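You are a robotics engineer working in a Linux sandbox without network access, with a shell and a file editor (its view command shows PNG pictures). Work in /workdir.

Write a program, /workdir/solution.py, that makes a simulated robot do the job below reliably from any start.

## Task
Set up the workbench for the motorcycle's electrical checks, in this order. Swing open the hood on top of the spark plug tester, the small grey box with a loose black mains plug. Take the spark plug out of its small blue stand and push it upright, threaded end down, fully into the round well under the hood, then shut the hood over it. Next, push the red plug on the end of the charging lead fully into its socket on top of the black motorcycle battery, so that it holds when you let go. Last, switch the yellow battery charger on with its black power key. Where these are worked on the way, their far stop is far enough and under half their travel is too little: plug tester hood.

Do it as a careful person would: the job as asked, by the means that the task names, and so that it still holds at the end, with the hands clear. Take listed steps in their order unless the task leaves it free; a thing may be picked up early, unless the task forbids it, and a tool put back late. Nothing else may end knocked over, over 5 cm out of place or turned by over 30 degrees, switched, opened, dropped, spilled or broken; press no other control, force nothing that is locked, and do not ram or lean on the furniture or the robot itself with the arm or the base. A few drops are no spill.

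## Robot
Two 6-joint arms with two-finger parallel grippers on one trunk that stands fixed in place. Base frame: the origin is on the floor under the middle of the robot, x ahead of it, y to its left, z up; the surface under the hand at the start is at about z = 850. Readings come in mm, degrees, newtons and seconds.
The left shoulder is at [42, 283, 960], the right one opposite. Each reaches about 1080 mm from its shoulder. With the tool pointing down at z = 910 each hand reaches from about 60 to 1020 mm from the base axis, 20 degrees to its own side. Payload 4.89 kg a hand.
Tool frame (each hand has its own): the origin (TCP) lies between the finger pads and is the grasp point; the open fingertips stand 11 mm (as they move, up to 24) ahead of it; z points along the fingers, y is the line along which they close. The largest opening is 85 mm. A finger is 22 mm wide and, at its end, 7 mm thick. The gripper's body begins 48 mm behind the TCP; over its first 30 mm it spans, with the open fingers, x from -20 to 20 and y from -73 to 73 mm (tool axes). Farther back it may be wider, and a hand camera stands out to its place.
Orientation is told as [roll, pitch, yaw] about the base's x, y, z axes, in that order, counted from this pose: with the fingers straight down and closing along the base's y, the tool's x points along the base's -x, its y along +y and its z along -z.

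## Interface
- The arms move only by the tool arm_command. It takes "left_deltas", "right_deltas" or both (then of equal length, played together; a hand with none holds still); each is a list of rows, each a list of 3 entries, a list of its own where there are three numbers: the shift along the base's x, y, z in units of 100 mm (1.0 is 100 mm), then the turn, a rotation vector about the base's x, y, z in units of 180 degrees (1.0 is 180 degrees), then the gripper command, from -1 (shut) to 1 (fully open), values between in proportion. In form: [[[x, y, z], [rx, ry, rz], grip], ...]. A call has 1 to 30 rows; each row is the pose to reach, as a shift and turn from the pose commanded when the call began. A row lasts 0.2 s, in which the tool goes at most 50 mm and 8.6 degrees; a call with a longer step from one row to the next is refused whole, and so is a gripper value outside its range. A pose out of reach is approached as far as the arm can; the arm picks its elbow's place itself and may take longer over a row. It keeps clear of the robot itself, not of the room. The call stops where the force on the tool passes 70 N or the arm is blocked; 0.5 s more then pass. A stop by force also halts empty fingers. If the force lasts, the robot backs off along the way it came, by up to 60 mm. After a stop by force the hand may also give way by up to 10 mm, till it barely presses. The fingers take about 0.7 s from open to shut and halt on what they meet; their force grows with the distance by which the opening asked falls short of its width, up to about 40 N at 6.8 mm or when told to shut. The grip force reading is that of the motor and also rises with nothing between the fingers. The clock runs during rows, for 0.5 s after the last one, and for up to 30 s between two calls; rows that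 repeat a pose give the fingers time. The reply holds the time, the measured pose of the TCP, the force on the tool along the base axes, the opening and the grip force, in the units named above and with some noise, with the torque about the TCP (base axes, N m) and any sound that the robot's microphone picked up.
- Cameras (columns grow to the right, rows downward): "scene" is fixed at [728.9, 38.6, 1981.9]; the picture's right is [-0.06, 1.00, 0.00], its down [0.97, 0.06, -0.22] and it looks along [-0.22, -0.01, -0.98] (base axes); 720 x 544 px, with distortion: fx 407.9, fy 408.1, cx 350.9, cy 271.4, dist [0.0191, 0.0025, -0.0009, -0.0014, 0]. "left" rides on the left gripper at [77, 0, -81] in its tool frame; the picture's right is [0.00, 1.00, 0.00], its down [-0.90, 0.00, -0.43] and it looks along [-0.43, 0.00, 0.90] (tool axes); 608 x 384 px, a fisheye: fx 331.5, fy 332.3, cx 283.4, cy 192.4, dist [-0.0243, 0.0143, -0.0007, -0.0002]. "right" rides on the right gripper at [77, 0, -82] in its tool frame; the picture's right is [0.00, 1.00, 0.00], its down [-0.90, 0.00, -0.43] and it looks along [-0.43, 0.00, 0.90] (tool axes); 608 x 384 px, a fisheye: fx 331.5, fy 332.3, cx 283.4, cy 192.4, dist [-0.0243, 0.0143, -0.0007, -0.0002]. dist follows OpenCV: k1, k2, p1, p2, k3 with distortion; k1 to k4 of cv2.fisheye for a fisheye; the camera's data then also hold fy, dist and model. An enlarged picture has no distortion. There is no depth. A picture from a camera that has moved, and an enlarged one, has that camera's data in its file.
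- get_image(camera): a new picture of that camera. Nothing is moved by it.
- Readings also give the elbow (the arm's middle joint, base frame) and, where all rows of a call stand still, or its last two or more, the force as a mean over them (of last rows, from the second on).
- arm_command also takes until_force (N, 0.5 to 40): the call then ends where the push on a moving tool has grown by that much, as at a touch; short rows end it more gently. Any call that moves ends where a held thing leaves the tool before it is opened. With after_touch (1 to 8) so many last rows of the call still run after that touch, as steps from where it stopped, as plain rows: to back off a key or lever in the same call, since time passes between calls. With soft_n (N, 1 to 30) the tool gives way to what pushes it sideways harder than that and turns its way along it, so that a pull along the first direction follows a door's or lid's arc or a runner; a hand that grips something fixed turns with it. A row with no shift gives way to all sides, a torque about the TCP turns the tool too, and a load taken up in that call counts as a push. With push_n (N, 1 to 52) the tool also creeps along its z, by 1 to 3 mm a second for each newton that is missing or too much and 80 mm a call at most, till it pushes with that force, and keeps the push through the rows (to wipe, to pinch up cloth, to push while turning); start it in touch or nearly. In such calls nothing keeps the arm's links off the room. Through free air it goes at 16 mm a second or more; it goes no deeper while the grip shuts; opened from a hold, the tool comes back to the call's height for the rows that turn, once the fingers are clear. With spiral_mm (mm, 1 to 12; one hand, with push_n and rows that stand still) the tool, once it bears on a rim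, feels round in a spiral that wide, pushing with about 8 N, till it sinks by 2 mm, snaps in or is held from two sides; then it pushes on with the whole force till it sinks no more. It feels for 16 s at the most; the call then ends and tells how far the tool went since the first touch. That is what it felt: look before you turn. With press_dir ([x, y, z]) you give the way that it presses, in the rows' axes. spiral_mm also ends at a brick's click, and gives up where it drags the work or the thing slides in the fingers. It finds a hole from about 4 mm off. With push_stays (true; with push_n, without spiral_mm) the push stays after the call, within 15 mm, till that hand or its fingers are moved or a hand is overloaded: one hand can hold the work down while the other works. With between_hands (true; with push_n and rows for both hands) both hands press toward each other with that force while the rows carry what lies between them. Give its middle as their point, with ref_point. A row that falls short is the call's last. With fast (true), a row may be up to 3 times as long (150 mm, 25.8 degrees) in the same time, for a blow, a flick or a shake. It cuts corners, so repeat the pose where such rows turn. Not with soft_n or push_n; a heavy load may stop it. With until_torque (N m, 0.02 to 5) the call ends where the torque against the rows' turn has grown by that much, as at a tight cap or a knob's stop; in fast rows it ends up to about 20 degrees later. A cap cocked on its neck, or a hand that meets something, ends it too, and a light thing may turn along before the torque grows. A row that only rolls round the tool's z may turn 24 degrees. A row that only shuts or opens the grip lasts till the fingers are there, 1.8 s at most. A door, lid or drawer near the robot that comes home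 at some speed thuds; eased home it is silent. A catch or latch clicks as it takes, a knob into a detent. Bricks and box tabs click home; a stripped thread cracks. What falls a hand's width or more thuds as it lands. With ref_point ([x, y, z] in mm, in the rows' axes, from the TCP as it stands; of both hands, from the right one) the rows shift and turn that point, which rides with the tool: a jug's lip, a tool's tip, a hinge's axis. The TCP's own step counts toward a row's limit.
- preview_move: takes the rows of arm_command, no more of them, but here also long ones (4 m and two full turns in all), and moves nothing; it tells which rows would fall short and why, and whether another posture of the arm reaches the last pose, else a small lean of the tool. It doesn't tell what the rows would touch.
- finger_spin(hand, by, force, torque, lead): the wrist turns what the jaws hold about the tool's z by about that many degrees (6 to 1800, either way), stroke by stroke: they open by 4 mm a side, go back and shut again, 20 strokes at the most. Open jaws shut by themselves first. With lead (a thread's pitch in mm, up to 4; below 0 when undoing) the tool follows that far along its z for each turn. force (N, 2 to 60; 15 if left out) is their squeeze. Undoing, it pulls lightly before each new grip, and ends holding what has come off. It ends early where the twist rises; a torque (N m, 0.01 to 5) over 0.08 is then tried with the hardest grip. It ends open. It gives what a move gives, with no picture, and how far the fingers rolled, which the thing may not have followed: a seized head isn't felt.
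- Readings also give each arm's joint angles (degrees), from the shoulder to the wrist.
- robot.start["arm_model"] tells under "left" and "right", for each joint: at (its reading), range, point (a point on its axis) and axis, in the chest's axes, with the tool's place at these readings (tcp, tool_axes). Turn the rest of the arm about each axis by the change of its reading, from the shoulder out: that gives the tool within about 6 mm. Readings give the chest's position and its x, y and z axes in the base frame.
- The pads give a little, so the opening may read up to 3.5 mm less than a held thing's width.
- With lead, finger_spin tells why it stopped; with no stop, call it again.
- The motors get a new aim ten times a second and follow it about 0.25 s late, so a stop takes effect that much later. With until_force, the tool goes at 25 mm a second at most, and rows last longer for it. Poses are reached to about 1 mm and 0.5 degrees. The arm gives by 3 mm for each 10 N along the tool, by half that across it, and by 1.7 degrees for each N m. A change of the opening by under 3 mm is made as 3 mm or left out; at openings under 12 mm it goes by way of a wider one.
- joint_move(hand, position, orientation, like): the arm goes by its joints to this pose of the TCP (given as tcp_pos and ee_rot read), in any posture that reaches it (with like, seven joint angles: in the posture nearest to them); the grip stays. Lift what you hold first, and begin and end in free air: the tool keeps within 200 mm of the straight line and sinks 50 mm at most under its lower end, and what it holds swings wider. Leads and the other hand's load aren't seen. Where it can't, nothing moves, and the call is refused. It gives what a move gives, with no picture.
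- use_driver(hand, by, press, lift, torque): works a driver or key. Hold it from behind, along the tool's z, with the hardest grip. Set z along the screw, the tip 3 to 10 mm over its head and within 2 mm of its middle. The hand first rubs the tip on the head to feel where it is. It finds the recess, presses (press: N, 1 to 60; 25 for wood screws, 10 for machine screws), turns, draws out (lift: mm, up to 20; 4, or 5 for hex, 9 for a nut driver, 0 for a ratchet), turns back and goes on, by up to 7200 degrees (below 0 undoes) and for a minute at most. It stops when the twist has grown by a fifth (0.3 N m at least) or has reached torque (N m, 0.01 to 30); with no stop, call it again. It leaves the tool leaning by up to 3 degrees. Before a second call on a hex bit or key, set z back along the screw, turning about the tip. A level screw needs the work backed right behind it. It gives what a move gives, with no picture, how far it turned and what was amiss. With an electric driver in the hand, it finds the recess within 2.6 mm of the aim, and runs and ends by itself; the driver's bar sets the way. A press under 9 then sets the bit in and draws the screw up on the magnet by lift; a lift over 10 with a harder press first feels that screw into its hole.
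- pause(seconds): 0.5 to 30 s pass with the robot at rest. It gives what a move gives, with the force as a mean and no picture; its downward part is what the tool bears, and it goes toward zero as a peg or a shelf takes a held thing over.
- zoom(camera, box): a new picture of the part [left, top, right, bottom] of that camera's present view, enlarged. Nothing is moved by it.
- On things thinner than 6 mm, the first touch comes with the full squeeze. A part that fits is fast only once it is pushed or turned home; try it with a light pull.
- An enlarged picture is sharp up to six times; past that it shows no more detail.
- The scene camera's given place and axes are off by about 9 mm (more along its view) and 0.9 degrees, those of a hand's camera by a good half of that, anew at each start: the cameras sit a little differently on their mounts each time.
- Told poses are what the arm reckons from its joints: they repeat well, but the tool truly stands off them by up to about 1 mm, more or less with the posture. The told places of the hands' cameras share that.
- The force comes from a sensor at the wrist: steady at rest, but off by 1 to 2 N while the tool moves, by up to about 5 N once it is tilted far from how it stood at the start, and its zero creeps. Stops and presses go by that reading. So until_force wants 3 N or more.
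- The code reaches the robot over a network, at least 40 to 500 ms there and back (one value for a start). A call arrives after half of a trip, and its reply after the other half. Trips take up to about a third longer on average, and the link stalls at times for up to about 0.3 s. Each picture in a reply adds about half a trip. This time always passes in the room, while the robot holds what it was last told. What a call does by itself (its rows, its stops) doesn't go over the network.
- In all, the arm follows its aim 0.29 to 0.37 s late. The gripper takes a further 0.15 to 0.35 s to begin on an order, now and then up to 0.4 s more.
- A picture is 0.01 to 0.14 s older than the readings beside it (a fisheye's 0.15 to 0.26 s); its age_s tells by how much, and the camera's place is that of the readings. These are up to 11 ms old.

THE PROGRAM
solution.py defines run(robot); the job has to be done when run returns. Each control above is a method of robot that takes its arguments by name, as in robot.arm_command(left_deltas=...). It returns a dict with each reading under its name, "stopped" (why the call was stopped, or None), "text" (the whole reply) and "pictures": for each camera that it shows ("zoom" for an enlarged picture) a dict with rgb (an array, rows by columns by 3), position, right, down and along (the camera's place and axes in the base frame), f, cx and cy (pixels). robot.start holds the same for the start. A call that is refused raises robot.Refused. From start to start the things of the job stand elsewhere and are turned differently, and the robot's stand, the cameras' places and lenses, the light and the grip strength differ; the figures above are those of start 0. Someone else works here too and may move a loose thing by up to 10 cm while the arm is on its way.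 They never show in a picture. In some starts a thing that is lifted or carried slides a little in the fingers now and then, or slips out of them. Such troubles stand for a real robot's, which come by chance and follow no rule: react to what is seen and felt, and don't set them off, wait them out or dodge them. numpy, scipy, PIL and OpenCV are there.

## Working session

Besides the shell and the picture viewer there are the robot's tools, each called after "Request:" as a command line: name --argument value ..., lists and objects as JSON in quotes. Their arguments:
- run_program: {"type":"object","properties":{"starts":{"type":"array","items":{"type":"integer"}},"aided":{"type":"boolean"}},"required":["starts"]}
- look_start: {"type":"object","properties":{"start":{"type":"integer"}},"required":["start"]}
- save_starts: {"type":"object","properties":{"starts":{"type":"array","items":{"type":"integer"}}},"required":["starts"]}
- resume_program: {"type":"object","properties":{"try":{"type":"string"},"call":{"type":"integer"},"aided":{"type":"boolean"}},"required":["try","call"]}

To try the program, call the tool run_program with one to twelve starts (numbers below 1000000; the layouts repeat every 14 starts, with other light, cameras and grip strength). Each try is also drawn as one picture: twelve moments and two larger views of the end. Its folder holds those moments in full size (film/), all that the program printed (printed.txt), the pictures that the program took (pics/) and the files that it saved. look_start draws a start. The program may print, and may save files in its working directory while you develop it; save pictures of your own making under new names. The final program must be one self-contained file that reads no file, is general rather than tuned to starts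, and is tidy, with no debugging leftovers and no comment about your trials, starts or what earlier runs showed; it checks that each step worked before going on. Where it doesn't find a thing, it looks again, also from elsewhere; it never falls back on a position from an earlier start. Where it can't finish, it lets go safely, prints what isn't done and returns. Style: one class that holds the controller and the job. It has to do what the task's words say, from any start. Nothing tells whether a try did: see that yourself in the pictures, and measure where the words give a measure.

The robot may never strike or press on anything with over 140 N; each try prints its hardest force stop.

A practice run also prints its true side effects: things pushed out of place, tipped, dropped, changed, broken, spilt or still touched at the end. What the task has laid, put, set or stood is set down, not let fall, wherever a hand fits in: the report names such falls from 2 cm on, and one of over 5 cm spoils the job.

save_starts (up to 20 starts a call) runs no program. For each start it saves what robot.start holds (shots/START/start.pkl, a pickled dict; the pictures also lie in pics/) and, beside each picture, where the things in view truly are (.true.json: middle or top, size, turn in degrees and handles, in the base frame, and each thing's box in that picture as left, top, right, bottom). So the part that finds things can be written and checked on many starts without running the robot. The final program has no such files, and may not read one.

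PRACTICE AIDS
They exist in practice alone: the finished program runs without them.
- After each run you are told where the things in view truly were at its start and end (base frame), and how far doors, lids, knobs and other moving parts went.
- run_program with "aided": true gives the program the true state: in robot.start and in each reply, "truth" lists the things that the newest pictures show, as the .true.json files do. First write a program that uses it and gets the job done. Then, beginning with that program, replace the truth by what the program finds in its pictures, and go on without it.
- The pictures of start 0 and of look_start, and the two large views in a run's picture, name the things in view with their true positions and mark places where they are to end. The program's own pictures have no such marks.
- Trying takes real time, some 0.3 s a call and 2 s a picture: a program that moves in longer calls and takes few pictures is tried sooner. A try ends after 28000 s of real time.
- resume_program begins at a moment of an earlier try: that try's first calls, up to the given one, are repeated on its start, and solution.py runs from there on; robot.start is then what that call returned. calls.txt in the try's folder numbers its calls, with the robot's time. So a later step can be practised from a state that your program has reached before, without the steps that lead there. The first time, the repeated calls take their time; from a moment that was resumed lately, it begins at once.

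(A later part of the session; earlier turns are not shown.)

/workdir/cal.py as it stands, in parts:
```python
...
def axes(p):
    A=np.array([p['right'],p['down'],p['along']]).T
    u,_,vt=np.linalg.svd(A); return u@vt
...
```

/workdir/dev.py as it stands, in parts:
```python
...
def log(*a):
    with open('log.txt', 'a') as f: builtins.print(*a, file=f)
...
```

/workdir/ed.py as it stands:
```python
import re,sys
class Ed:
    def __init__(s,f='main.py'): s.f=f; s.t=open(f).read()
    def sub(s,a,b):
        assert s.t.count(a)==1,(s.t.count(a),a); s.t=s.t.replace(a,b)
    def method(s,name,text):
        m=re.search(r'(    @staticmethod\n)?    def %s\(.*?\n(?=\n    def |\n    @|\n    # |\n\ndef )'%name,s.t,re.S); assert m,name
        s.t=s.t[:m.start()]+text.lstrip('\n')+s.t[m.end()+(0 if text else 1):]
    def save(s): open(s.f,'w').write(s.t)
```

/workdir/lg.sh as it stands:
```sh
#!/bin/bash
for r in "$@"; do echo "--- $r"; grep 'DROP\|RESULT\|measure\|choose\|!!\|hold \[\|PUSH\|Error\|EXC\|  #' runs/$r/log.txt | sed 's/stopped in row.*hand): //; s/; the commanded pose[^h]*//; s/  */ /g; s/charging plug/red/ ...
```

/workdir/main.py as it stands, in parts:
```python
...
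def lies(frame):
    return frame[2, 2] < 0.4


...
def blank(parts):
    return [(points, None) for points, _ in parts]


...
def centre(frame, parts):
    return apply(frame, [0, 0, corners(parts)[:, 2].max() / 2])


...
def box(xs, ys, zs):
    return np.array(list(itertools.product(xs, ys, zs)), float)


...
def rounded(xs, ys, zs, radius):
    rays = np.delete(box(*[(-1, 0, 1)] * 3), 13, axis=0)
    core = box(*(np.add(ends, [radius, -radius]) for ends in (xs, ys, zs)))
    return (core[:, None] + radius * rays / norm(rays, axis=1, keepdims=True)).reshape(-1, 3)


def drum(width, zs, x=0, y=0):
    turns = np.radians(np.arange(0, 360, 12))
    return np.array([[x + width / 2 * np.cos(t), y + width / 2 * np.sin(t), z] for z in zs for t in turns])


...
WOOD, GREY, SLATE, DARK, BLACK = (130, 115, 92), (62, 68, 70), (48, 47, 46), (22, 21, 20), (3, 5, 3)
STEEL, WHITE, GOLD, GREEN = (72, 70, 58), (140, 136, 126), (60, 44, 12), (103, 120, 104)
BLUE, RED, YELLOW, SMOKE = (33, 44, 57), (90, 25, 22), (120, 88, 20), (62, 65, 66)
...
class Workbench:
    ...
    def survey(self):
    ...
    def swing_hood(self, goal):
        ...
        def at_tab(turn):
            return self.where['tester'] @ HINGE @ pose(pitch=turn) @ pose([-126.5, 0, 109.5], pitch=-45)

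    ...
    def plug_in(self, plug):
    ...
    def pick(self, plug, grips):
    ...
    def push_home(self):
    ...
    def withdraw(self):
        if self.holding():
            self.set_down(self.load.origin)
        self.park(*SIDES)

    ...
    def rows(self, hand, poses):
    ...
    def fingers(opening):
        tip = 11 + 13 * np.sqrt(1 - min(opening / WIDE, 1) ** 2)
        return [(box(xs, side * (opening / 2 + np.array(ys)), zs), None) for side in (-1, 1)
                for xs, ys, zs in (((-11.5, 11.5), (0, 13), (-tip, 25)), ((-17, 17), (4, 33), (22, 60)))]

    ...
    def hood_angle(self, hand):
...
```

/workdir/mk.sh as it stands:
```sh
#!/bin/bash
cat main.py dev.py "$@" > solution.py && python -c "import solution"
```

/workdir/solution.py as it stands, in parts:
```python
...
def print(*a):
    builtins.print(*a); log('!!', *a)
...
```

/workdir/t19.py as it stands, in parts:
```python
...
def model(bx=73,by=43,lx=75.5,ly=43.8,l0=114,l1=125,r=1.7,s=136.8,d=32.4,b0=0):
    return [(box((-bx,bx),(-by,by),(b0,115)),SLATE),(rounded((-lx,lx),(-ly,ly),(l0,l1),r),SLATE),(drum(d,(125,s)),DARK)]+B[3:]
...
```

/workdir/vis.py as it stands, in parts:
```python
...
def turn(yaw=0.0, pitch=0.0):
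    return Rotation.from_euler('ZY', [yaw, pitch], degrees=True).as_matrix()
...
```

```bash
cd /workdir; python - <<'E'
from ed import Ed
e=Ed()
e.sub("""TESTER = [(rounded((-111.5, 39.4), (-69.7, 69.7), (2.5, 60), 5), GREY), (box((-105.7, -80.4), (-14.8, 54.5), [60]), BLACK),
          (drum(22, (60, 61), -90, -49), DARK), (drum(34, (55, 76)), GREY), (drum(34, (76, 77)), STEEL),
          (drum(16.8, [76.7]), DARK)]
""","""TESTER = [(rounded((-111.5, 39.4), (-69.7, 69.7), (2.5, 60), 5), GREY),
          (box((-105.7, -80.4), (-14.8, 54.5), [60]), BLACK), (drum(22, (60, 61), -90, -49), DARK),
          (drum(34, (55, 76)), GREY), (drum(34, (76, 77)), STEEL), (drum(16.8, [76.7]), DARK)]
""")
e.sub("""HOOD = [(box((-101.5, -2.5), (-31.6, 31.6), (0, 101.6)), SMOKE), (box((-4.5, -2.5), (-29.2, 29.2), (0, 101.6)), DARK),
        (box((-120, -101.5), (-15, 15), (98.6, 101.6)), DARK), (box((-101.5, -2.5), (-31.6, 31.6), (98.6, 101.6)), DARK)]
""","""HOOD = [(box((-101.5, -2.5), (-31.6, 31.6), (0, 101.6)), SMOKE),
        (box((-4.5, -2.5), (-29.2, 29.2), (0, 101.6)), DARK),
        (box((-120, -101.5), (-15, 15), (98.6, 101.6)), DARK),
        (box((-101.5, -2.5), (-31.6, 31.6), (98.6, 101.6)), DARK)]
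""")
e.sub("except (RuntimeError, self.robot.Refused)","except (RuntimeError, ValueError, self.robot.Refused)")
e.sub("- 0.4) > 0.02","- 0.4) > 0.05")
e.sub("""SIDES = {'left': 1, 'right': -1}
SHOULDER, WRIST, ARM = (42, 283, 960), (0, 0, 290), 885
BENCH = 850
SAFE = BENCH + 270
WIDE = 85
TRIES = 8
LOOKOUTS =""","""SIDES = {'left': 1, 'right': -1}
SHOULDER, WRIST, ARM = (42, 283, 960), (0, 0, 290), 885
BENCH = 850
SAFE = BENCH + 270
WIDE = 85
TRIES = 8

# Places over which a hand looks for a lost thing, and poses (x, y, z, yaw, pitch) from which its camera is calibrated.
LOOKOUTS =""")
e.sub("""def lies(frame):
""","""def lies(frame):
    \"\"\"Whether a pose is tipped onto its side, or farther.\"\"\"
""")
e.sub("""def centre(frame, parts):
""","""def centre(frame, parts):
    \"\"\"The point halfway up a model's axis.\"\"\"
""")
e.sub("""def blank(parts):
""","""def blank(parts):
    \"\"\"The same parts without colour.\"\"\"
""")
e.sub("""    def survey(self):
""","""    def survey(self):
        \"\"\"Takes rough places from the scene camera and calibrates the hands' cameras for the close work.\"\"\"
""")
e.sub("""    def swing_hood(self, goal):
""","""    def swing_hood(self, goal):
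        \"\"\"Brings the hood to an angle, and presses it down if it stays ajar where it should be shut.\"\"\"
""")
e.sub("""    def plug_in(self, plug):
""","""    def plug_in(self, plug):
        \"\"\"Takes a plug from wherever it is, pushes it into its holder and sees that it stays there.\"\"\"
""")
e.sub("""    def pick(self, plug, grips):
""","""    def pick(self, plug, grips):
        \"\"\"Grasps a plug by the best of the grips and notes how it sits in the hand.\"\"\"
""")
e.sub("""    def push_home(self):
""","""    def push_home(self):
        \"\"\"Pushes the held plug down, feeling round if it stops short, then eases off or pulls to try its hold.\"\"\"
""")
e.sub("""    def withdraw(self):
""","""    def withdraw(self):
        \"\"\"Puts back what is still held and parks both hands.\"\"\"
""")
e.sub("""    def rows(self, hand, poses):
""","""    def rows(self, hand, poses):
        \"\"\"The rows of an arm command for the poses, with turns that stay continuous past half a turn.\"\"\"
""")
e.sub("""    def fingers(opening):
""","""    def fingers(opening):
        \"\"\"A model of the fingers in the hand's axes.\"\"\"
""")
e.sub("""    def hood_angle(self, hand):
""","""    def hood_angle(self, hand):
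        \"\"\"Sees how far the hood is open, and sets it so in the tester's model.\"\"\"
""")
e.save()
E
awk 'length>120{print FILENAME": "FNR": "length}' main.py
python - <<'E'
import ast,re
s=open('/workdir/main.py').read(); t=ast.parse(s)
names=[n.id for a in t.body if isinstance(a,ast.Assign) for x in a.targets for n in ast.walk(x) if isinstance(n,ast.Name)]+[n.name for n in ast.walk(t) if isinstance(n,ast.FunctionDef)]
print([n for n in names if len(re.findall(r'\b'+n+r'\b',s))<2])
E
grep -l -i 'warning' runs/02[5-8]*/printed.txt; cp main.py solution.py; python -c "import solution"; md5sum solution.py
```

```text
['__init__']
9fba2d79f25e58bc6ddca488a424f1a3  solution.py
```

Request:
run_program --starts '[100,101,102,103,104,105,106]'

```text
start 100: the program ran to its end; ended at 437 s after 284 calls; force stops 0; side effects: none; picture: runs/029_start100/film.png
truly, at the start (base frame, mm): plug tester hood middle [385.0, -100.0, 973.0], turned to -0.0 degrees (shut 0.0, open 80.0); spark plug middle [420.0, 142.0, 896.0], turned -90.0 degrees; plug tester well top [400.0, -100.0, 910.0], turned -90.0 degrees; motorcycle battery middle [690.0, 87.0, 921.0], turned -179.0 degrees; charger power key middle [935.0, 58.0, 924.0], slid to -0.0 (shut 0.0, open 2.0); plug test key middle [310.0, -149.0, 911.0], slid to -0.0 (shut 0.0, open 2.0); spark plug tester middle [364.0, -100.0, 889.0], turned -90.0 degrees; spark plug tester plug middle [440.0, -250.0, 871.0], turned -90.0 degrees; spark plug tester cord middle [391.0, -209.0, 868.0]; sponge middle [530.0, -255.0, 866.0]; wire brush middle [625.0, -160.0, 870.0], turned -90.0 degrees; spark plug stand middle [420.0, 120.0, 861.0], turned -90.0 degrees; copper paste tin middle [525.0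, 210.0, 863.0], turned -90.0 degrees; spanner middle [580.0, 70.0, 854.0], turned -90.0 degrees
truly, at the end (base frame, mm): plug tester hood middle [386.0, -100.0, 974.0], turned to 1.0 degrees (shut 0.0, open 80.0); spark plug middle [399.0, -101.0, 951.0], turned -89.0 degrees; plug tester well top [400.0, -100.0, 910.0], turned -90.0 degrees; motorcycle battery middle [690.0, 87.0, 921.0], turned -179.0 degrees; charger power key middle [935.0, 58.0, 924.0], slid to -0.0 (shut 0.0, open 2.0); measuring jug middle [530.0, -620.0, 922.0], turned -90.0 degrees; brake disc middle [570.0, -420.0, 852.0], turned -90.0 degrees; red workshop rag middle [600.0, 504.0, 855.0], its own corners [[470.0, 629.0, 853.0], [472.0, 382.0, 855.0], [729.0, 382.0, 853.0], [730.0, 630.0, 854.0]], 97% lying open; press ram middle [910.0, 340.0, 1045.0], slid to 0.0 (shut 0.0, open 36.0); bronze bush middle [720.0, 300.0, 890.0], slid to 0.0 (shut 0.0, open 26.0); lid middle [540.0, -800.0, 1065.0], turned 180.0 degrees; sponge middle [530.0, -255.0, 866.0]; spark plug tester plug middle [440.0, -250.0, 871.0], turned -90.0 degrees; radiator cap middle [635.0, 280.0, 856.0], turned -90.0 degrees; charging plug middle [690.0, 87.0, 994.0], turned -91.0 degrees; brake pad middle [740.0, -375.0, 855.0], turned -90.0 degrees
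truly, parts that move: plug tester hood turns from 0 (shut) to 80 (open) degrees: -0 at the start, -0 to 80 on the way, 1 at the end; charger power key slides from 0 (shut) to 2 (open) mm: -0 at the start, -0 to 1.5 on the way, -0 at the end; plug test key slides from 0 (shut) to 2 (open) mm: -0 at the start, -0 to -0 on the way, -0 at the end; press ram slides from 0 (shut) to 36 (open) mm: 0 at the start, 0 to 0 on the way, 0 at the end; bronze bush slides from 0 (shut) to 26 (open) mm: 0 at the start, 0 to 0 on the way, 0 at the end; bath start key slides from 0 (shut) to 2 (open) mm: -0 at the start, -0 to -0 on the way, -0 at the end; bath timer dial turns from 0 (shut) to 90 (open) degrees: 0 at the start, 0 to 0 on the way, 0 at the end; high tension contact slides from 0 (shut) to 5 (open) mm: -0 at the start, -0 to -0 on the way, -0 at the end
The workbench is set up.

start 101: the program ran to its end; ended at 391 s after 275 calls; force stops 0; side effects: none; picture: runs/029_start101/film.png
truly, at the start (base frame, mm): plug tester hood middle [385.0, -50.0, 973.0], turned to -0.0 degrees (shut 0.0, open 80.0); spark plug middle [420.0, 192.0, 896.0], turned -90.0 degrees; plug tester well top [400.0, -50.0, 910.0], turned -90.0 degrees; motorcycle battery middle [676.0, 195.0, 921.0], turned 86.0 degrees; charger power key middle [935.0, 108.0, 924.0], slid to -0.0 (shut 0.0, open 2.0); copper paste tin middle [525.0, 260.0, 863.0], turned -90.0 degrees; spark plug stand middle [420.0, 170.0, 861.0], turned -90.0 degrees; radiator cap middle [635.0, 330.0, 856.0], turned -90.0 degrees; plug test key middle [310.0, -99.0, 911.0], slid to -0.0 (shut 0.0, open 2.0); spanner middle [580.0, 120.0, 854.0], turned -90.0 degrees; bronze bush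 middle [720.0, 350.0, 890.0], slid to 0.0 (shut 0.0, open 26.0); spark plug tester middle [364.0, -50.0, 889.0], turned -90.0 degrees; suspension rocker middle [720.0, 350.0, 864.0], turned -90.0 degrees; spark plug tester plug middle [440.0, -200.0, 871.0], turned -90.0 degrees; spark plug tester cord middle [391.0, -159.0, 868.0]
truly, at the end (base frame, mm): plug tester hood middle [386.0, -50.0, 974.0], turned to 0.6 degrees (shut 0.0, open 80.0); spark plug middle [400.0, -50.0, 951.0], turned -90.0 degrees; plug tester well top [400.0, -50.0, 910.0], turned -90.0 degrees; motorcycle battery middle [676.0, 195.0, 921.0], turned 86.0 degrees; charger power key middle [935.0, 108.0, 924.0], slid to -0.0 (shut 0.0, open 2.0); charging plug middle [677.0, 195.0, 993.0], turned -90.0 degrees; measuring jug middle [530.0, -570.0, 922.0], turned -90.0 degrees; lid middle [540.0, -750.0, 1065.0], turned 180.0 degrees; bronze bush middle [720.0, 350.0, 890.0], slid to 0.0 (shut 0.0, open 26.0); brake disc middle [570.0, -370.0, 852.0], turned -90.0 degrees; press ram middle [910.0, 390.0, 1045.0], slid to 0.0 (shut 0.0, open 36.0); radiator cap middle [635.0, 330.0, 856.0], turned -90.0 degrees; red workshop rag middle [600.0, 554.0, 855.0], its own corners [[470.0, 679.0, 853.0], [472.0, 432.0, 855.0], [729.0, 432.0, 853.0], [730.0, 680.0, 854.0]], 97% lying open; copper paste tin middle [525.0, 260.0, 863.0], turned -90.0 degrees; suspension rocker middle [720.0, 350.0, 864.0], turned -90.0 degrees; press lever middle [986.0, 340.0, 1190.0], turned to 0.0 degrees (shut 0.0, open 114.0)
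truly, parts that move: plug tester hood turns from 0 (shut) to 80 (open) degrees: -0 at the start, -0 to 80 on the way, 0.6 at the end; charger power key slides from 0 (shut) to 2 (open) mm: -0 at the start, -0 to 1.5 on the way, -0 at the end; plug test key slides from 0 (shut) to 2 (open) mm: -0 at the start, -0 to -0 on the way, -0 at the end; bronze bush slides from 0 (shut) to 26 (open) mm: 0 at the start, 0 to 0 on the way, 0 at the end; press ram slides from 0 (shut) to 36 (open) mm: 0 at the start, 0 to 0 on the way, 0 at the end; press lever turns from 0 (shut) to 114 (open) degrees: 0 at the start, 0 to 0 on the way, 0 at the end; bath timer dial turns from 0 (shut) to 90 (open) degrees: 0 at the start, 0 to 0 on the way, 0 at the end; bath start key slides from 0 (shut) to 2 (open) mm: -0 at the start, -0 to -0 on the way, -0 at the end
The workbench is set up.

start 102: the program ran to its end; ended at 451 s after 280 calls; force stops 0; side effects: none; picture: runs/029_start102/film.png
truly, at the start (base frame, mm): plug tester hood middle [385.0, -50.0, 973.0], turned to -0.0 degrees (shut 0.0, open 80.0); spark plug middle [420.0, 192.0, 896.0], turned -90.0 degrees; motorcycle battery middle [705.0, 162.0, 921.0], turned 91.0 degrees; charger power key middle [935.0, 108.0, 924.0], slid to -0.0 (shut 0.0, open 2.0); plug test key middle [310.0, -99.0, 911.0], slid to -0.0 (shut 0.0, open 2.0); spark plug tester middle [364.0, -50.0, 889.0], turned -90.0 degrees; spark plug tester plug middle [440.0, -200.0, 871.0], turned -90.0 degrees; spark plug tester cord middle [391.0, -159.0, 868.0]; sponge middle [530.0, -205.0, 866.0]; wire brush middle [625.0, -110.0, 870.0], turned -90.0 degrees; float bowl middle [700.0, -178.0, 867.0], turned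 -80.0 degrees; front sprocket middle [700.0, -70.0, 854.0], turned -90.0 degrees; spanner middle [580.0, 120.0, 854.0], turned -90.0 degrees; spark plug stand middle [420.0, 170.0, 861.0], turned -90.0 degrees
truly, at the end (base frame, mm): plug tester hood middle [385.0, -50.0, 973.0], turned to -0.0 degrees (shut 0.0, open 80.0); spark plug middle [398.0, -49.0, 951.0], turned -93.0 degrees; plug tester well top [400.0, -50.0, 910.0], turned -90.0 degrees; motorcycle battery middle [705.0, 162.0, 921.0], turned 91.0 degrees; charger power key middle [935.0, 108.0, 924.0], slid to -0.0 (shut 0.0, open 2.0); measuring jug middle [530.0, -570.0, 922.0], turned -90.0 degrees; lid middle [540.0, -750.0, 1065.0], turned 180.0 degrees; charging plug middle [706.0, 162.0, 993.0], turned -90.0 degrees; bronze bush middle [720.0, 350.0, 890.0], slid to 0.0 (shut 0.0, open 26.0); brake disc middle [570.0, -370.0, 852.0], turned -90.0 degrees; press ram middle [910.0, 390.0, 1045.0], slid to 0.0 (shut 0.0, open 36.0); radiator cap middle [635.0, 330.0, 856.0], turned -90.0 degrees; red workshop rag middle [600.0, 554.0, 855.0], its own corners [[470.0, 679.0, 853.0], [472.0, 432.0, 855.0], [729.0, 432.0, 853.0], [730.0, 680.0, 854.0]], 97% lying open; copper paste tin middle [525.0, 260.0, 863.0], turned -90.0 degrees; suspension rocker middle [720.0, 350.0, 864.0], turned -90.0 degrees; press lever middle [986.0, 340.0, 1190.0], turned to 0.0 degrees (shut 0.0, open 114.0)
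truly, parts that move: plug tester hood turns from 0 (shut) to 80 (open) degrees: -0 at the start, -0 to 80 on the way, -0 at the end; charger power key slides from 0 (shut) to 2 (open) mm: -0 at the start, -0 to 1.5 on the way, -0 at the end; plug test key slides from 0 (shut) to 2 (open) mm: -0 at the start, -0 to -0 on the way, -0 at the end; bronze bush slides from 0 (shut) to 26 (open) mm: 0 at the start, 0 to 0 on the way, 0 at the end; press ram slides from 0 (shut) to 36 (open) mm: 0 at the start, 0 to 0 on the way, 0 at the end; press lever turns from 0 (shut) to 114 (open) degrees: 0 at the start, 0 to 0 on the way, 0 at the end; bath timer dial turns from 0 (shut) to 90 (open) degrees: 0 at the start, 0 to 0 on the way, 0 at the end; bath start key slides from 0 (shut) to 2 (open) mm: -0 at the start, -0 to -0 on the way, -0 at the end
The workbench is set up.

start 103: the program ran to its end; ended at 466 s after 276 calls; force stops 0; side effects: none; picture: runs/029_start103/film.png
truly, at the start (base frame, mm): plug tester hood middle [385.0, -50.0, 973.0], turned to -0.0 degrees (shut 0.0, open 80.0); spark plug middle [420.0, 193.0, 896.0], turned -90.0 degrees; plug tester well top [400.0, -50.0, 910.0], turned -90.0 degrees; motorcycle battery middle [657.0, 165.0, 921.0], turned 88.0 degrees; charger power key middle [935.0, 108.0, 924.0], slid to -0.0 (shut 0.0, open 2.0); plug test key middle [310.0, -99.0, 911.0], slid to -0.0 (shut 0.0, open 2.0); copper paste tin middle [525.0, 260.0, 863.0], turned -90.0 degrees; spark plug tester middle [364.0, -50.0, 889.0], turned -90.0 degrees; spark plug stand middle [420.0, 170.0, 861.0], turned -90.0 degrees; radiator cap middle [635.0, 330.0, 856.0], turned -90.0 degrees; spark plug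 tester cord middle [391.0, -159.0, 868.0]; spark plug tester plug middle [440.0, -200.0, 871.0], turned -90.0 degrees; bronze bush middle [720.0, 350.0, 890.0], slid to 0.0 (shut 0.0, open 26.0); spanner middle [580.0, 120.0, 854.0], turned -90.0 degrees
truly, at the end (base frame, mm): plug tester hood middle [386.0, -50.0, 973.0], turned to -0.0 degrees (shut 0.0, open 80.0); spark plug middle [399.0, -50.0, 951.0], turned -90.0 degrees; plug tester well top [401.0, -50.0, 910.0], turned -90.0 degrees; motorcycle battery middle [657.0, 165.0, 921.0], turned 88.0 degrees; charger power key middle [935.0, 108.0, 924.0], slid to -0.0 (shut 0.0, open 2.0); measuring jug middle [530.0, -570.0, 922.0], turned -90.0 degrees; charging plug middle [657.0, 165.0, 993.0], turned -90.0 degrees; lid middle [540.0, -750.0, 1065.0], turned -180.0 degrees; bronze bush middle [720.0, 350.0, 890.0], slid to 0.0 (shut 0.0, open 26.0); press ram middle [910.0, 390.0, 1045.0], slid to 0.0 (shut 0.0, open 36.0); brake disc middle [570.0, -370.0, 852.0], turned -90.0 degrees; radiator cap middle [635.0, 330.0, 856.0], turned -90.0 degrees; red workshop rag middle [600.0, 554.0, 855.0], its own corners [[470.0, 679.0, 853.0], [472.0, 432.0, 855.0], [729.0, 433.0, 853.0], [730.0, 680.0, 854.0]], 97% lying open; copper paste tin middle [525.0, 260.0, 863.0], turned -90.0 degrees; suspension rocker middle [720.0, 350.0, 864.0], turned -90.0 degrees; press lever middle [986.0, 340.0, 1190.0], turned to 0.0 degrees (shut 0.0, open 114.0)
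truly, parts that move: plug tester hood turns from 0 (shut) to 80 (open) degrees: -0 at the start, -0 to 80 on the way, -0 at the end; charger power key slides from 0 (shut) to 2 (open) mm: -0 at the start, -0 to 1.5 on the way, -0 at the end; plug test key slides from 0 (shut) to 2 (open) mm: -0 at the start, -0 to -0 on the way, -0 at the end; bronze bush slides from 0 (shut) to 26 (open) mm: 0 at the start, 0 to 0 on the way, 0 at the end; press ram slides from 0 (shut) to 36 (open) mm: 0 at the start, 0 to 0 on the way, 0 at the end; press lever turns from 0 (shut) to 114 (open) degrees: 0 at the start, 0 to 0 on the way, 0 at the end; bath timer dial turns from 0 (shut) to 90 (open) degrees: 0 at the start, 0 to 0 on the way, 0 at the end; bath start key slides from 0 (shut) to 2 (open) mm: -0 at the start, -0 to -0 on the way, -0 at the end
The workbench is set up.

start 104: the program ran to its end; ended at 478 s after 279 calls; force stops 0; side effects: none; picture: runs/029_start104/film.png
truly, at the start (base frame, mm): plug tester hood middle [385.0, -50.0, 973.0], turned to -0.0 degrees (shut 0.0, open 80.0); spark plug middle [420.0, 192.0, 896.0], turned -90.0 degrees; plug tester well top [400.0, -50.0, 910.0], turned -90.0 degrees; motorcycle battery middle [697.0, 158.0, 921.0], turned -91.0 degrees; charger power key middle [935.0, 108.0, 924.0], slid to -0.0 (shut 0.0, open 2.0); spark plug tester plug middle [440.0, -200.0, 871.0], turned -90.0 degrees; sponge middle [530.0, -205.0, 866.0]; wire brush middle [625.0, -110.0, 870.0], turned -90.0 degrees; spark plug tester cord middle [391.0, -159.0, 868.0]; plug test key middle [310.0, -99.0, 911.0], slid to -0.0 (shut 0.0, open 2.0); float bowl middle [700.0, -178.0, 867.0], turned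 -80.0 degrees; copper paste tin middle [525.0, 260.0, 863.0], turned -90.0 degrees; spark plug tester middle [364.0, -50.0, 889.0], turned -90.0 degrees; brake disc middle [570.0, -370.0, 852.0], turned -90.0 degrees; brake piston middle [735.0, -250.0, 865.0], turned -90.0 degrees; spark plug stand middle [420.0, 170.0, 861.0], turned -90.0 degrees
truly, at the end (base frame, mm): plug tester hood middle [386.0, -50.0, 973.0], turned to -0.0 degrees (shut 0.0, open 80.0); spark plug middle [400.0, -51.0, 951.0], turned -88.0 degrees; plug tester well top [401.0, -50.0, 910.0], turned -90.0 degrees; motorcycle battery middle [697.0, 158.0, 921.0], turned -91.0 degrees; charger power key middle [935.0, 108.0, 924.0], slid to -0.0 (shut 0.0, open 2.0); measuring jug middle [530.0, -570.0, 922.0], turned -90.0 degrees; lid middle [540.0, -750.0, 1065.0], turned 180.0 degrees; charging plug middle [697.0, 158.0, 993.0], turned -90.0 degrees; bronze bush middle [720.0, 350.0, 890.0], slid to 0.0 (shut 0.0, open 26.0); brake disc middle [570.0, -370.0, 852.0], turned -90.0 degrees; press ram middle [910.0, 390.0, 1045.0], slid to 0.0 (shut 0.0, open 36.0); radiator cap middle [635.0, 330.0, 856.0], turned -90.0 degrees; red workshop rag middle [600.0, 554.0, 855.0], its own corners [[470.0, 679.0, 853.0], [472.0, 432.0, 855.0], [729.0, 432.0, 853.0], [730.0, 680.0, 854.0]], 97% lying open; copper paste tin middle [525.0, 260.0, 863.0], turned -90.0 degrees; suspension rocker middle [720.0, 350.0, 864.0], turned -90.0 degrees; press lever middle [986.0, 340.0, 1190.0], turned to 0.0 degrees (shut 0.0, open 114.0)
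truly, parts that move: plug tester hood turns from 0 (shut) to 80 (open) degrees: -0 at the start, -0 to 80 on the way, -0 at the end; charger power key slides from 0 (shut) to 2 (open) mm: -0 at the start, -0 to 1.5 on the way, -0 at the end; plug test key slides from 0 (shut) to 2 (open) mm: -0 at the start, -0 to -0 on the way, -0 at the end; bronze bush slides from 0 (shut) to 26 (open) mm: 0 at the start, 0 to 0 on the way, 0 at the end; press ram slides from 0 (shut) to 36 (open) mm: 0 at the start, 0 to 0 on the way, 0 at the end; press lever turns from 0 (shut) to 114 (open) degrees: 0 at the start, 0 to 0 on the way, 0 at the end; bath timer dial turns from 0 (shut) to 90 (open) degrees: 0 at the start, 0 to 0 on the way, 0 at the end; bath start key slides from 0 (shut) to 2 (open) mm: -0 at the start, -0 to -0 on the way, -0 at the end
The workbench is set up.

start 105: the program ran to its end; ended at 500 s after 284 calls; force stops 0; side effects: none; picture: runs/029_start105/film.png
truly, at the start (base frame, mm): plug tester hood middle [385.0, -50.0, 973.0], turned to -0.0 degrees (shut 0.0, open 80.0); spark plug middle [420.0, 192.0, 896.0], turned -90.0 degrees; plug tester well top [400.0, -50.0, 910.0], turned -90.0 degrees; motorcycle battery middle [714.0, 168.0, 921.0], turned 89.0 degrees; charger power key middle [935.0, 108.0, 924.0], slid to -0.0 (shut 0.0, open 2.0); plug test key middle [310.0, -99.0, 911.0], slid to -0.0 (shut 0.0, open 2.0); spark plug tester middle [364.0, -50.0, 889.0], turned -90.0 degrees; spark plug tester cord middle [391.0, -159.0, 868.0]; spark plug tester plug middle [440.0, -200.0, 871.0], turned -90.0 degrees; sponge middle [530.0, -205.0, 866.0]; spark plug stand middle [420.0, 170.0, 861.0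], turned -90.0 degrees; copper paste tin middle [525.0, 260.0, 863.0], turned -90.0 degrees; wire brush middle [625.0, -110.0, 870.0], turned -90.0 degrees
truly, at the end (base frame, mm): plug tester hood middle [385.0, -50.0, 973.0], turned to -0.0 degrees (shut 0.0, open 80.0); spark plug middle [398.0, -49.0, 951.0], turned -87.0 degrees; plug tester well top [400.0, -50.0, 910.0], turned -90.0 degrees; motorcycle battery middle [714.0, 168.0, 921.0], turned 89.0 degrees; charger power key middle [935.0, 108.0, 924.0], slid to -0.0 (shut 0.0, open 2.0); measuring jug middle [530.0, -570.0, 922.0], turned -90.0 degrees; lid middle [540.0, -750.0, 1065.0], turned 180.0 degrees; charging plug middle [714.0, 168.0, 993.0], turned -90.0 degrees; bronze bush middle [720.0, 350.0, 890.0], slid to 0.0 (shut 0.0, open 26.0); brake disc middle [570.0, -370.0, 852.0], turned -90.0 degrees; press ram middle [910.0, 390.0, 1045.0], slid to 0.0 (shut 0.0, open 36.0); radiator cap middle [635.0, 330.0, 856.0], turned -90.0 degrees; red workshop rag middle [600.0, 554.0, 855.0], its own corners [[470.0, 679.0, 853.0], [472.0, 432.0, 855.0], [729.0, 432.0, 853.0], [730.0, 680.0, 854.0]], 97% lying open; copper paste tin middle [525.0, 260.0, 863.0], turned -90.0 degrees; suspension rocker middle [720.0, 350.0, 864.0], turned -90.0 degrees; press lever middle [986.0, 340.0, 1190.0], turned to 0.0 degrees (shut 0.0, open 114.0)
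truly, parts that move: plug tester hood turns from 0 (shut) to 80 (open) degrees: -0 at the start, -0 to 80 on the way, -0 at the end; charger power key slides from 0 (shut) to 2 (open) mm: -0 at the start, -0 to 1.4 on the way, -0 at the end; plug test key slides from 0 (shut) to 2 (open) mm: -0 at the start, -0 to -0 on the way, -0 at the end; bronze bush slides from 0 (shut) to 26 (open) mm: 0 at the start, 0 to 0 on the way, 0 at the end; press ram slides from 0 (shut) to 36 (open) mm: 0 at the start, 0 to 0 on the way, 0 at the end; press lever turns from 0 (shut) to 114 (open) degrees: 0 at the start, 0 to 0 on the way, 0 at the end; bath timer dial turns from 0 (shut) to 90 (open) degrees: 0 at the start, 0 to 0 on the way, 0 at the end; bath start key slides from 0 (shut) to 2 (open) mm: -0 at the start, -0 to -0 on the way, -0 at the end
The workbench is set up.

start 106: the program ran to its end; ended at 409 s after 276 calls; force stops 0; side effects: none; picture: runs/029_start106/film.png
truly, at the start (base frame, mm): plug tester hood middle [385.0, 0.0, 973.0], turned to -0.0 degrees (shut 0.0, open 80.0); spark plug middle [420.0, 242.0, 896.0], turned -90.0 degrees; motorcycle battery middle [681.0, 233.0, 921.0], turned -103.0 degrees; charger power key middle [935.0, 158.0, 924.0], slid to -0.0 (shut 0.0, open 2.0); plug test key middle [310.0, -49.0, 911.0], slid to -0.0 (shut 0.0, open 2.0); spark plug tester middle [364.0, 0.0, 889.0], turned -90.0 degrees; spark plug tester plug middle [440.0, -150.0, 871.0], turned -90.0 degrees; spark plug tester cord middle [391.0, -109.0, 868.0]; spark plug stand middle [420.0, 220.0, 861.0], turned -90.0 degrees; sponge middle [530.0, -155.0, 866.0]; copper paste tin middle [525.0, 310.0, 863.0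], turned -90.0 degrees
truly, at the end (base frame, mm): plug tester hood middle [385.0, 0.0, 973.0], turned to -0.0 degrees (shut 0.0, open 80.0); spark plug middle [399.0, 0.0, 951.0], turned -92.0 degrees; plug tester well top [400.0, 0.0, 910.0], turned -90.0 degrees; motorcycle battery middle [681.0, 233.0, 921.0], turned -103.0 degrees; charger power key middle [935.0, 158.0, 924.0], slid to -0.0 (shut 0.0, open 2.0); lid middle [540.0, -700.0, 1065.0], turned 180.0 degrees; charging plug middle [682.0, 233.0, 993.0], turned -90.0 degrees; measuring jug middle [530.0, -520.0, 922.0], turned -90.0 degrees; bronze bush middle [720.0, 400.0, 890.0], slid to 0.0 (shut 0.0, open 26.0); press ram middle [910.0, 440.0, 1045.0], slid to 0.0 (shut 0.0, open 36.0); radiator cap middle [635.0, 380.0, 856.0], turned -90.0 degrees; copper paste tin middle [525.0, 310.0, 863.0], turned -90.0 degrees; brake disc middle [570.0, -320.0, 852.0], turned -90.0 degrees; motor oil bottle middle [540.0, -700.0, 961.0], turned 180.0 degrees; M10 hex bolt middle [670.0, -514.0, 858.0], turned -10.0 degrees; suspension rocker middle [720.0, 400.0, 864.0], turned -90.0 degrees
truly, parts that move: plug tester hood turns from 0 (shut) to 80 (open) degrees: -0 at the start, -0 to 80 on the way, -0 at the end; charger power key slides from 0 (shut) to 2 (open) mm: -0 at the start, -0 to 1.4 on the way, -0 at the end; plug test key slides from 0 (shut) to 2 (open) mm: -0 at the start, -0 to -0 on the way, -0 at the end; bronze bush slides from 0 (shut) to 26 (open) mm: 0 at the start, 0 to 0 on the way, 0 at the end; press ram slides from 0 (shut) to 36 (open) mm: 0 at the start, 0 to 0 on the way, 0 at the end; press lever turns from 0 (shut) to 114 (open) degrees: 0 at the start, 0 to 0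 on the way, 0 at the end; bath timer dial turns from 0 (shut) to 90 (open) degrees: 0 at the start, 0 to 0 on the way, 0 at the end; bath start key slides from 0 (shut) to 2 (open) mm: -0 at the start, -0 to -0 on the way, -0 at the end
The workbench is set up.
```

```bash
cd /workdir; ls runs/029_start100 runs/029_start100/film; grep -n 'until_force\|push_n' runs/029_start100/calls.txt | cut -c1-220 | sed -n '1,60p' | tail -32; for r in runs/02[567]_*; do echo $r $(grep -A8 "^== .*shut the" $r/log.txt >/dev/null; sed -n '/^== .*shut the/,/^== .*push the ch/p' $r/log.txt | grep '  #\|     hood' | sed 's/stopped in row/row/; s/(right hand).*//; s/  */ /g' | tr '\n' '|' | cut -c1-200); done
```

```text
runs/029_start100:
calls.txt
film
film.png
pics
printed.txt
solution.py

runs/029_start100/film:
00_0s.png
01_27s.png
02_48s.png
03_74s.png
04_98s.png
05_125s.png
06_159s.png
07_190s.png
08_239s.png
09_301s.png
10_359s.png
11_437s.png
runs/025_start42 hood 79.5 80.0| #179 r [ 310.2 -49.9 1019.6] [ 0. -45.8 -0.2] F [-1.8 -0.9 0.8] w 29.9 heard: thud| hood -0.1 0.0|
runs/025_start43 hood 79.2 80.0| hood 0.0 -0.0|
runs/025_start44 hood 78.3 80.0| hood 0.3 0.4|
runs/025_start45 hood 80.4 80.0| hood 0.3 0.1|
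runs/025_start46 hood 79.6 80.0| hood -0.2 -0.0|
runs/025_start47 hood 80.0 80.0| hood 0.1 -0.0|
runs/025_start48 hood 80.0 80.0| hood -0.2 -0.0|
runs/026_start49 hood 79.7 80.0| hood 0.4 0.2|
runs/026_start50 hood 80.2 80.0| hood -0.1 -0.0|
runs/026_start51 hood 80.0 80.0| hood 0.2 -0.0|
runs/026_start52 hood 79.9 80.0| hood -0.3 -0.0|
runs/026_start53 hood 79.7 80.0| hood 0.2 -0.0|
runs/026_start54 hood 80.2 80.0| hood 0.1 -0.0|
runs/026_start55 hood 79.8 80.0| hood -0.0 -0.0|
runs/027_start56 hood 78.7 80.0| hood 79.7 80.0| hood -0.3 -0.0|
runs/027_start58 hood 79.7 80.0| hood 79.7 80.0| hood -0.2 -0.0|
runs/027_start60 hood 80.0 80.0| hood 80.0 80.0| hood -0.3 -0.0|
runs/027_start67 hood 79.9 80.0| hood 80.0 80.0| hood -0.3 -0.0|
```

```bash
cd /workdir; python - <<'E'
from ed import Ed
e=Ed()
e.sub("""        way = np.sign(goal - angle)
""","""        way = np.sign(goal - angle)
        beyond = goal + way * np.arange(-3.5, 1.1 if goal else 2.1, 0.5)
""")
e.sub("[at_tab(goal + way * a) for a in np.arange(-3.5, 1.1, 0.5)], until_force=10)","[at_tab(a) for a in ending], until_force=10)")
e.sub("beyond = goal","ending = goal")
e.save()
import re,glob,numpy as np
q=[];m=[]
for f in glob.glob('runs/02*/log.txt')+glob.glob('runs/01[7-9]*/log.txt'):
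    for l in open(f):
        if l.startswith('calib'): q.append(eval(l[l.rindex('['):])[-1:] or [-1])
        if l.startswith('  matches'): m.append([int(x) for x in l.split()[1:]])
print(len(q),np.percentile(q,[0,2,10,50]),np.percentile(m,[0,2,10,50],axis=0).T)
E
grep -h 'Could not find' runs/*/printed.txt | sort | uniq -c; grep -h 'check s ' runs/02[4-8]*/log.txt | awk '{n=$5; for(i=1;i<=NF;i++) if($i ~ /^q[01]\./){q=substr($i,2); if(!(n in m)||q<m[n]) m[n]=q; c[n]++}} END{for(n in m) print n,m[n],c[n]}'; grep -h 'spot s ' runs/02[4-8]*/log.txt | awk '{print $4,$NF}' | sort | uniq -c; sed -n '/def lead_hood/,/def plug_in/p' main.py; ./mk.sh
```

```text
114 [0.93 0.93 0.95 0.97] [[ 10.    11.26  13.3   15.  ]
 [192.   251.82 428.5  929.5 ]]
battery 0.75 26
stand 0.93 26
tester 0.69 26
spark 0.60 1
charging 0.62 26
charger 0.68 26
     26 battery True
     26 charger True
     26 charging True
      1 spark True
     26 stand True
     26 tester True
    def lead_hood(self, hand, angle, goal):
        """Takes the hood by the sides of its tab and leads it round the hinge, feeling for the stop at the end."""
        def at_tab(turn):
            return self.where['tester'] @ HINGE @ pose(pitch=turn) @ pose([-126.5, 0, 109.5], pitch=-45)

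        self.travel(hand, at_tab(angle) @ up(45), 50)
        self.confirm(hand, 'tester')
        self.reach(hand, at_tab(angle) @ up(45), at_tab(angle))
        way = np.sign(goal - angle)
        ending = goal + way * np.arange(-3.5, 1.1 if goal else 2.1, 0.5)
        try:
            self.grip(hand, 24, 30)
            if not self.follow(hand, [at_tab(a) for a in np.linspace(angle, goal - 4 * way, 20)], until_force=15):
                self.follow(hand, [at_tab(a) for a in ending], until_force=10)
        finally:
            self.models['tester'] = MODELS['tester']
            self.let_go(hand, 50)

    def plug_in(self, plug):
```

```bash
cd /workdir; cp main.py solution.py; python -c "import solution"; md5sum solution.py
```

```text
64a12c05605ca50a907b75fb63d5310e  solution.py
```

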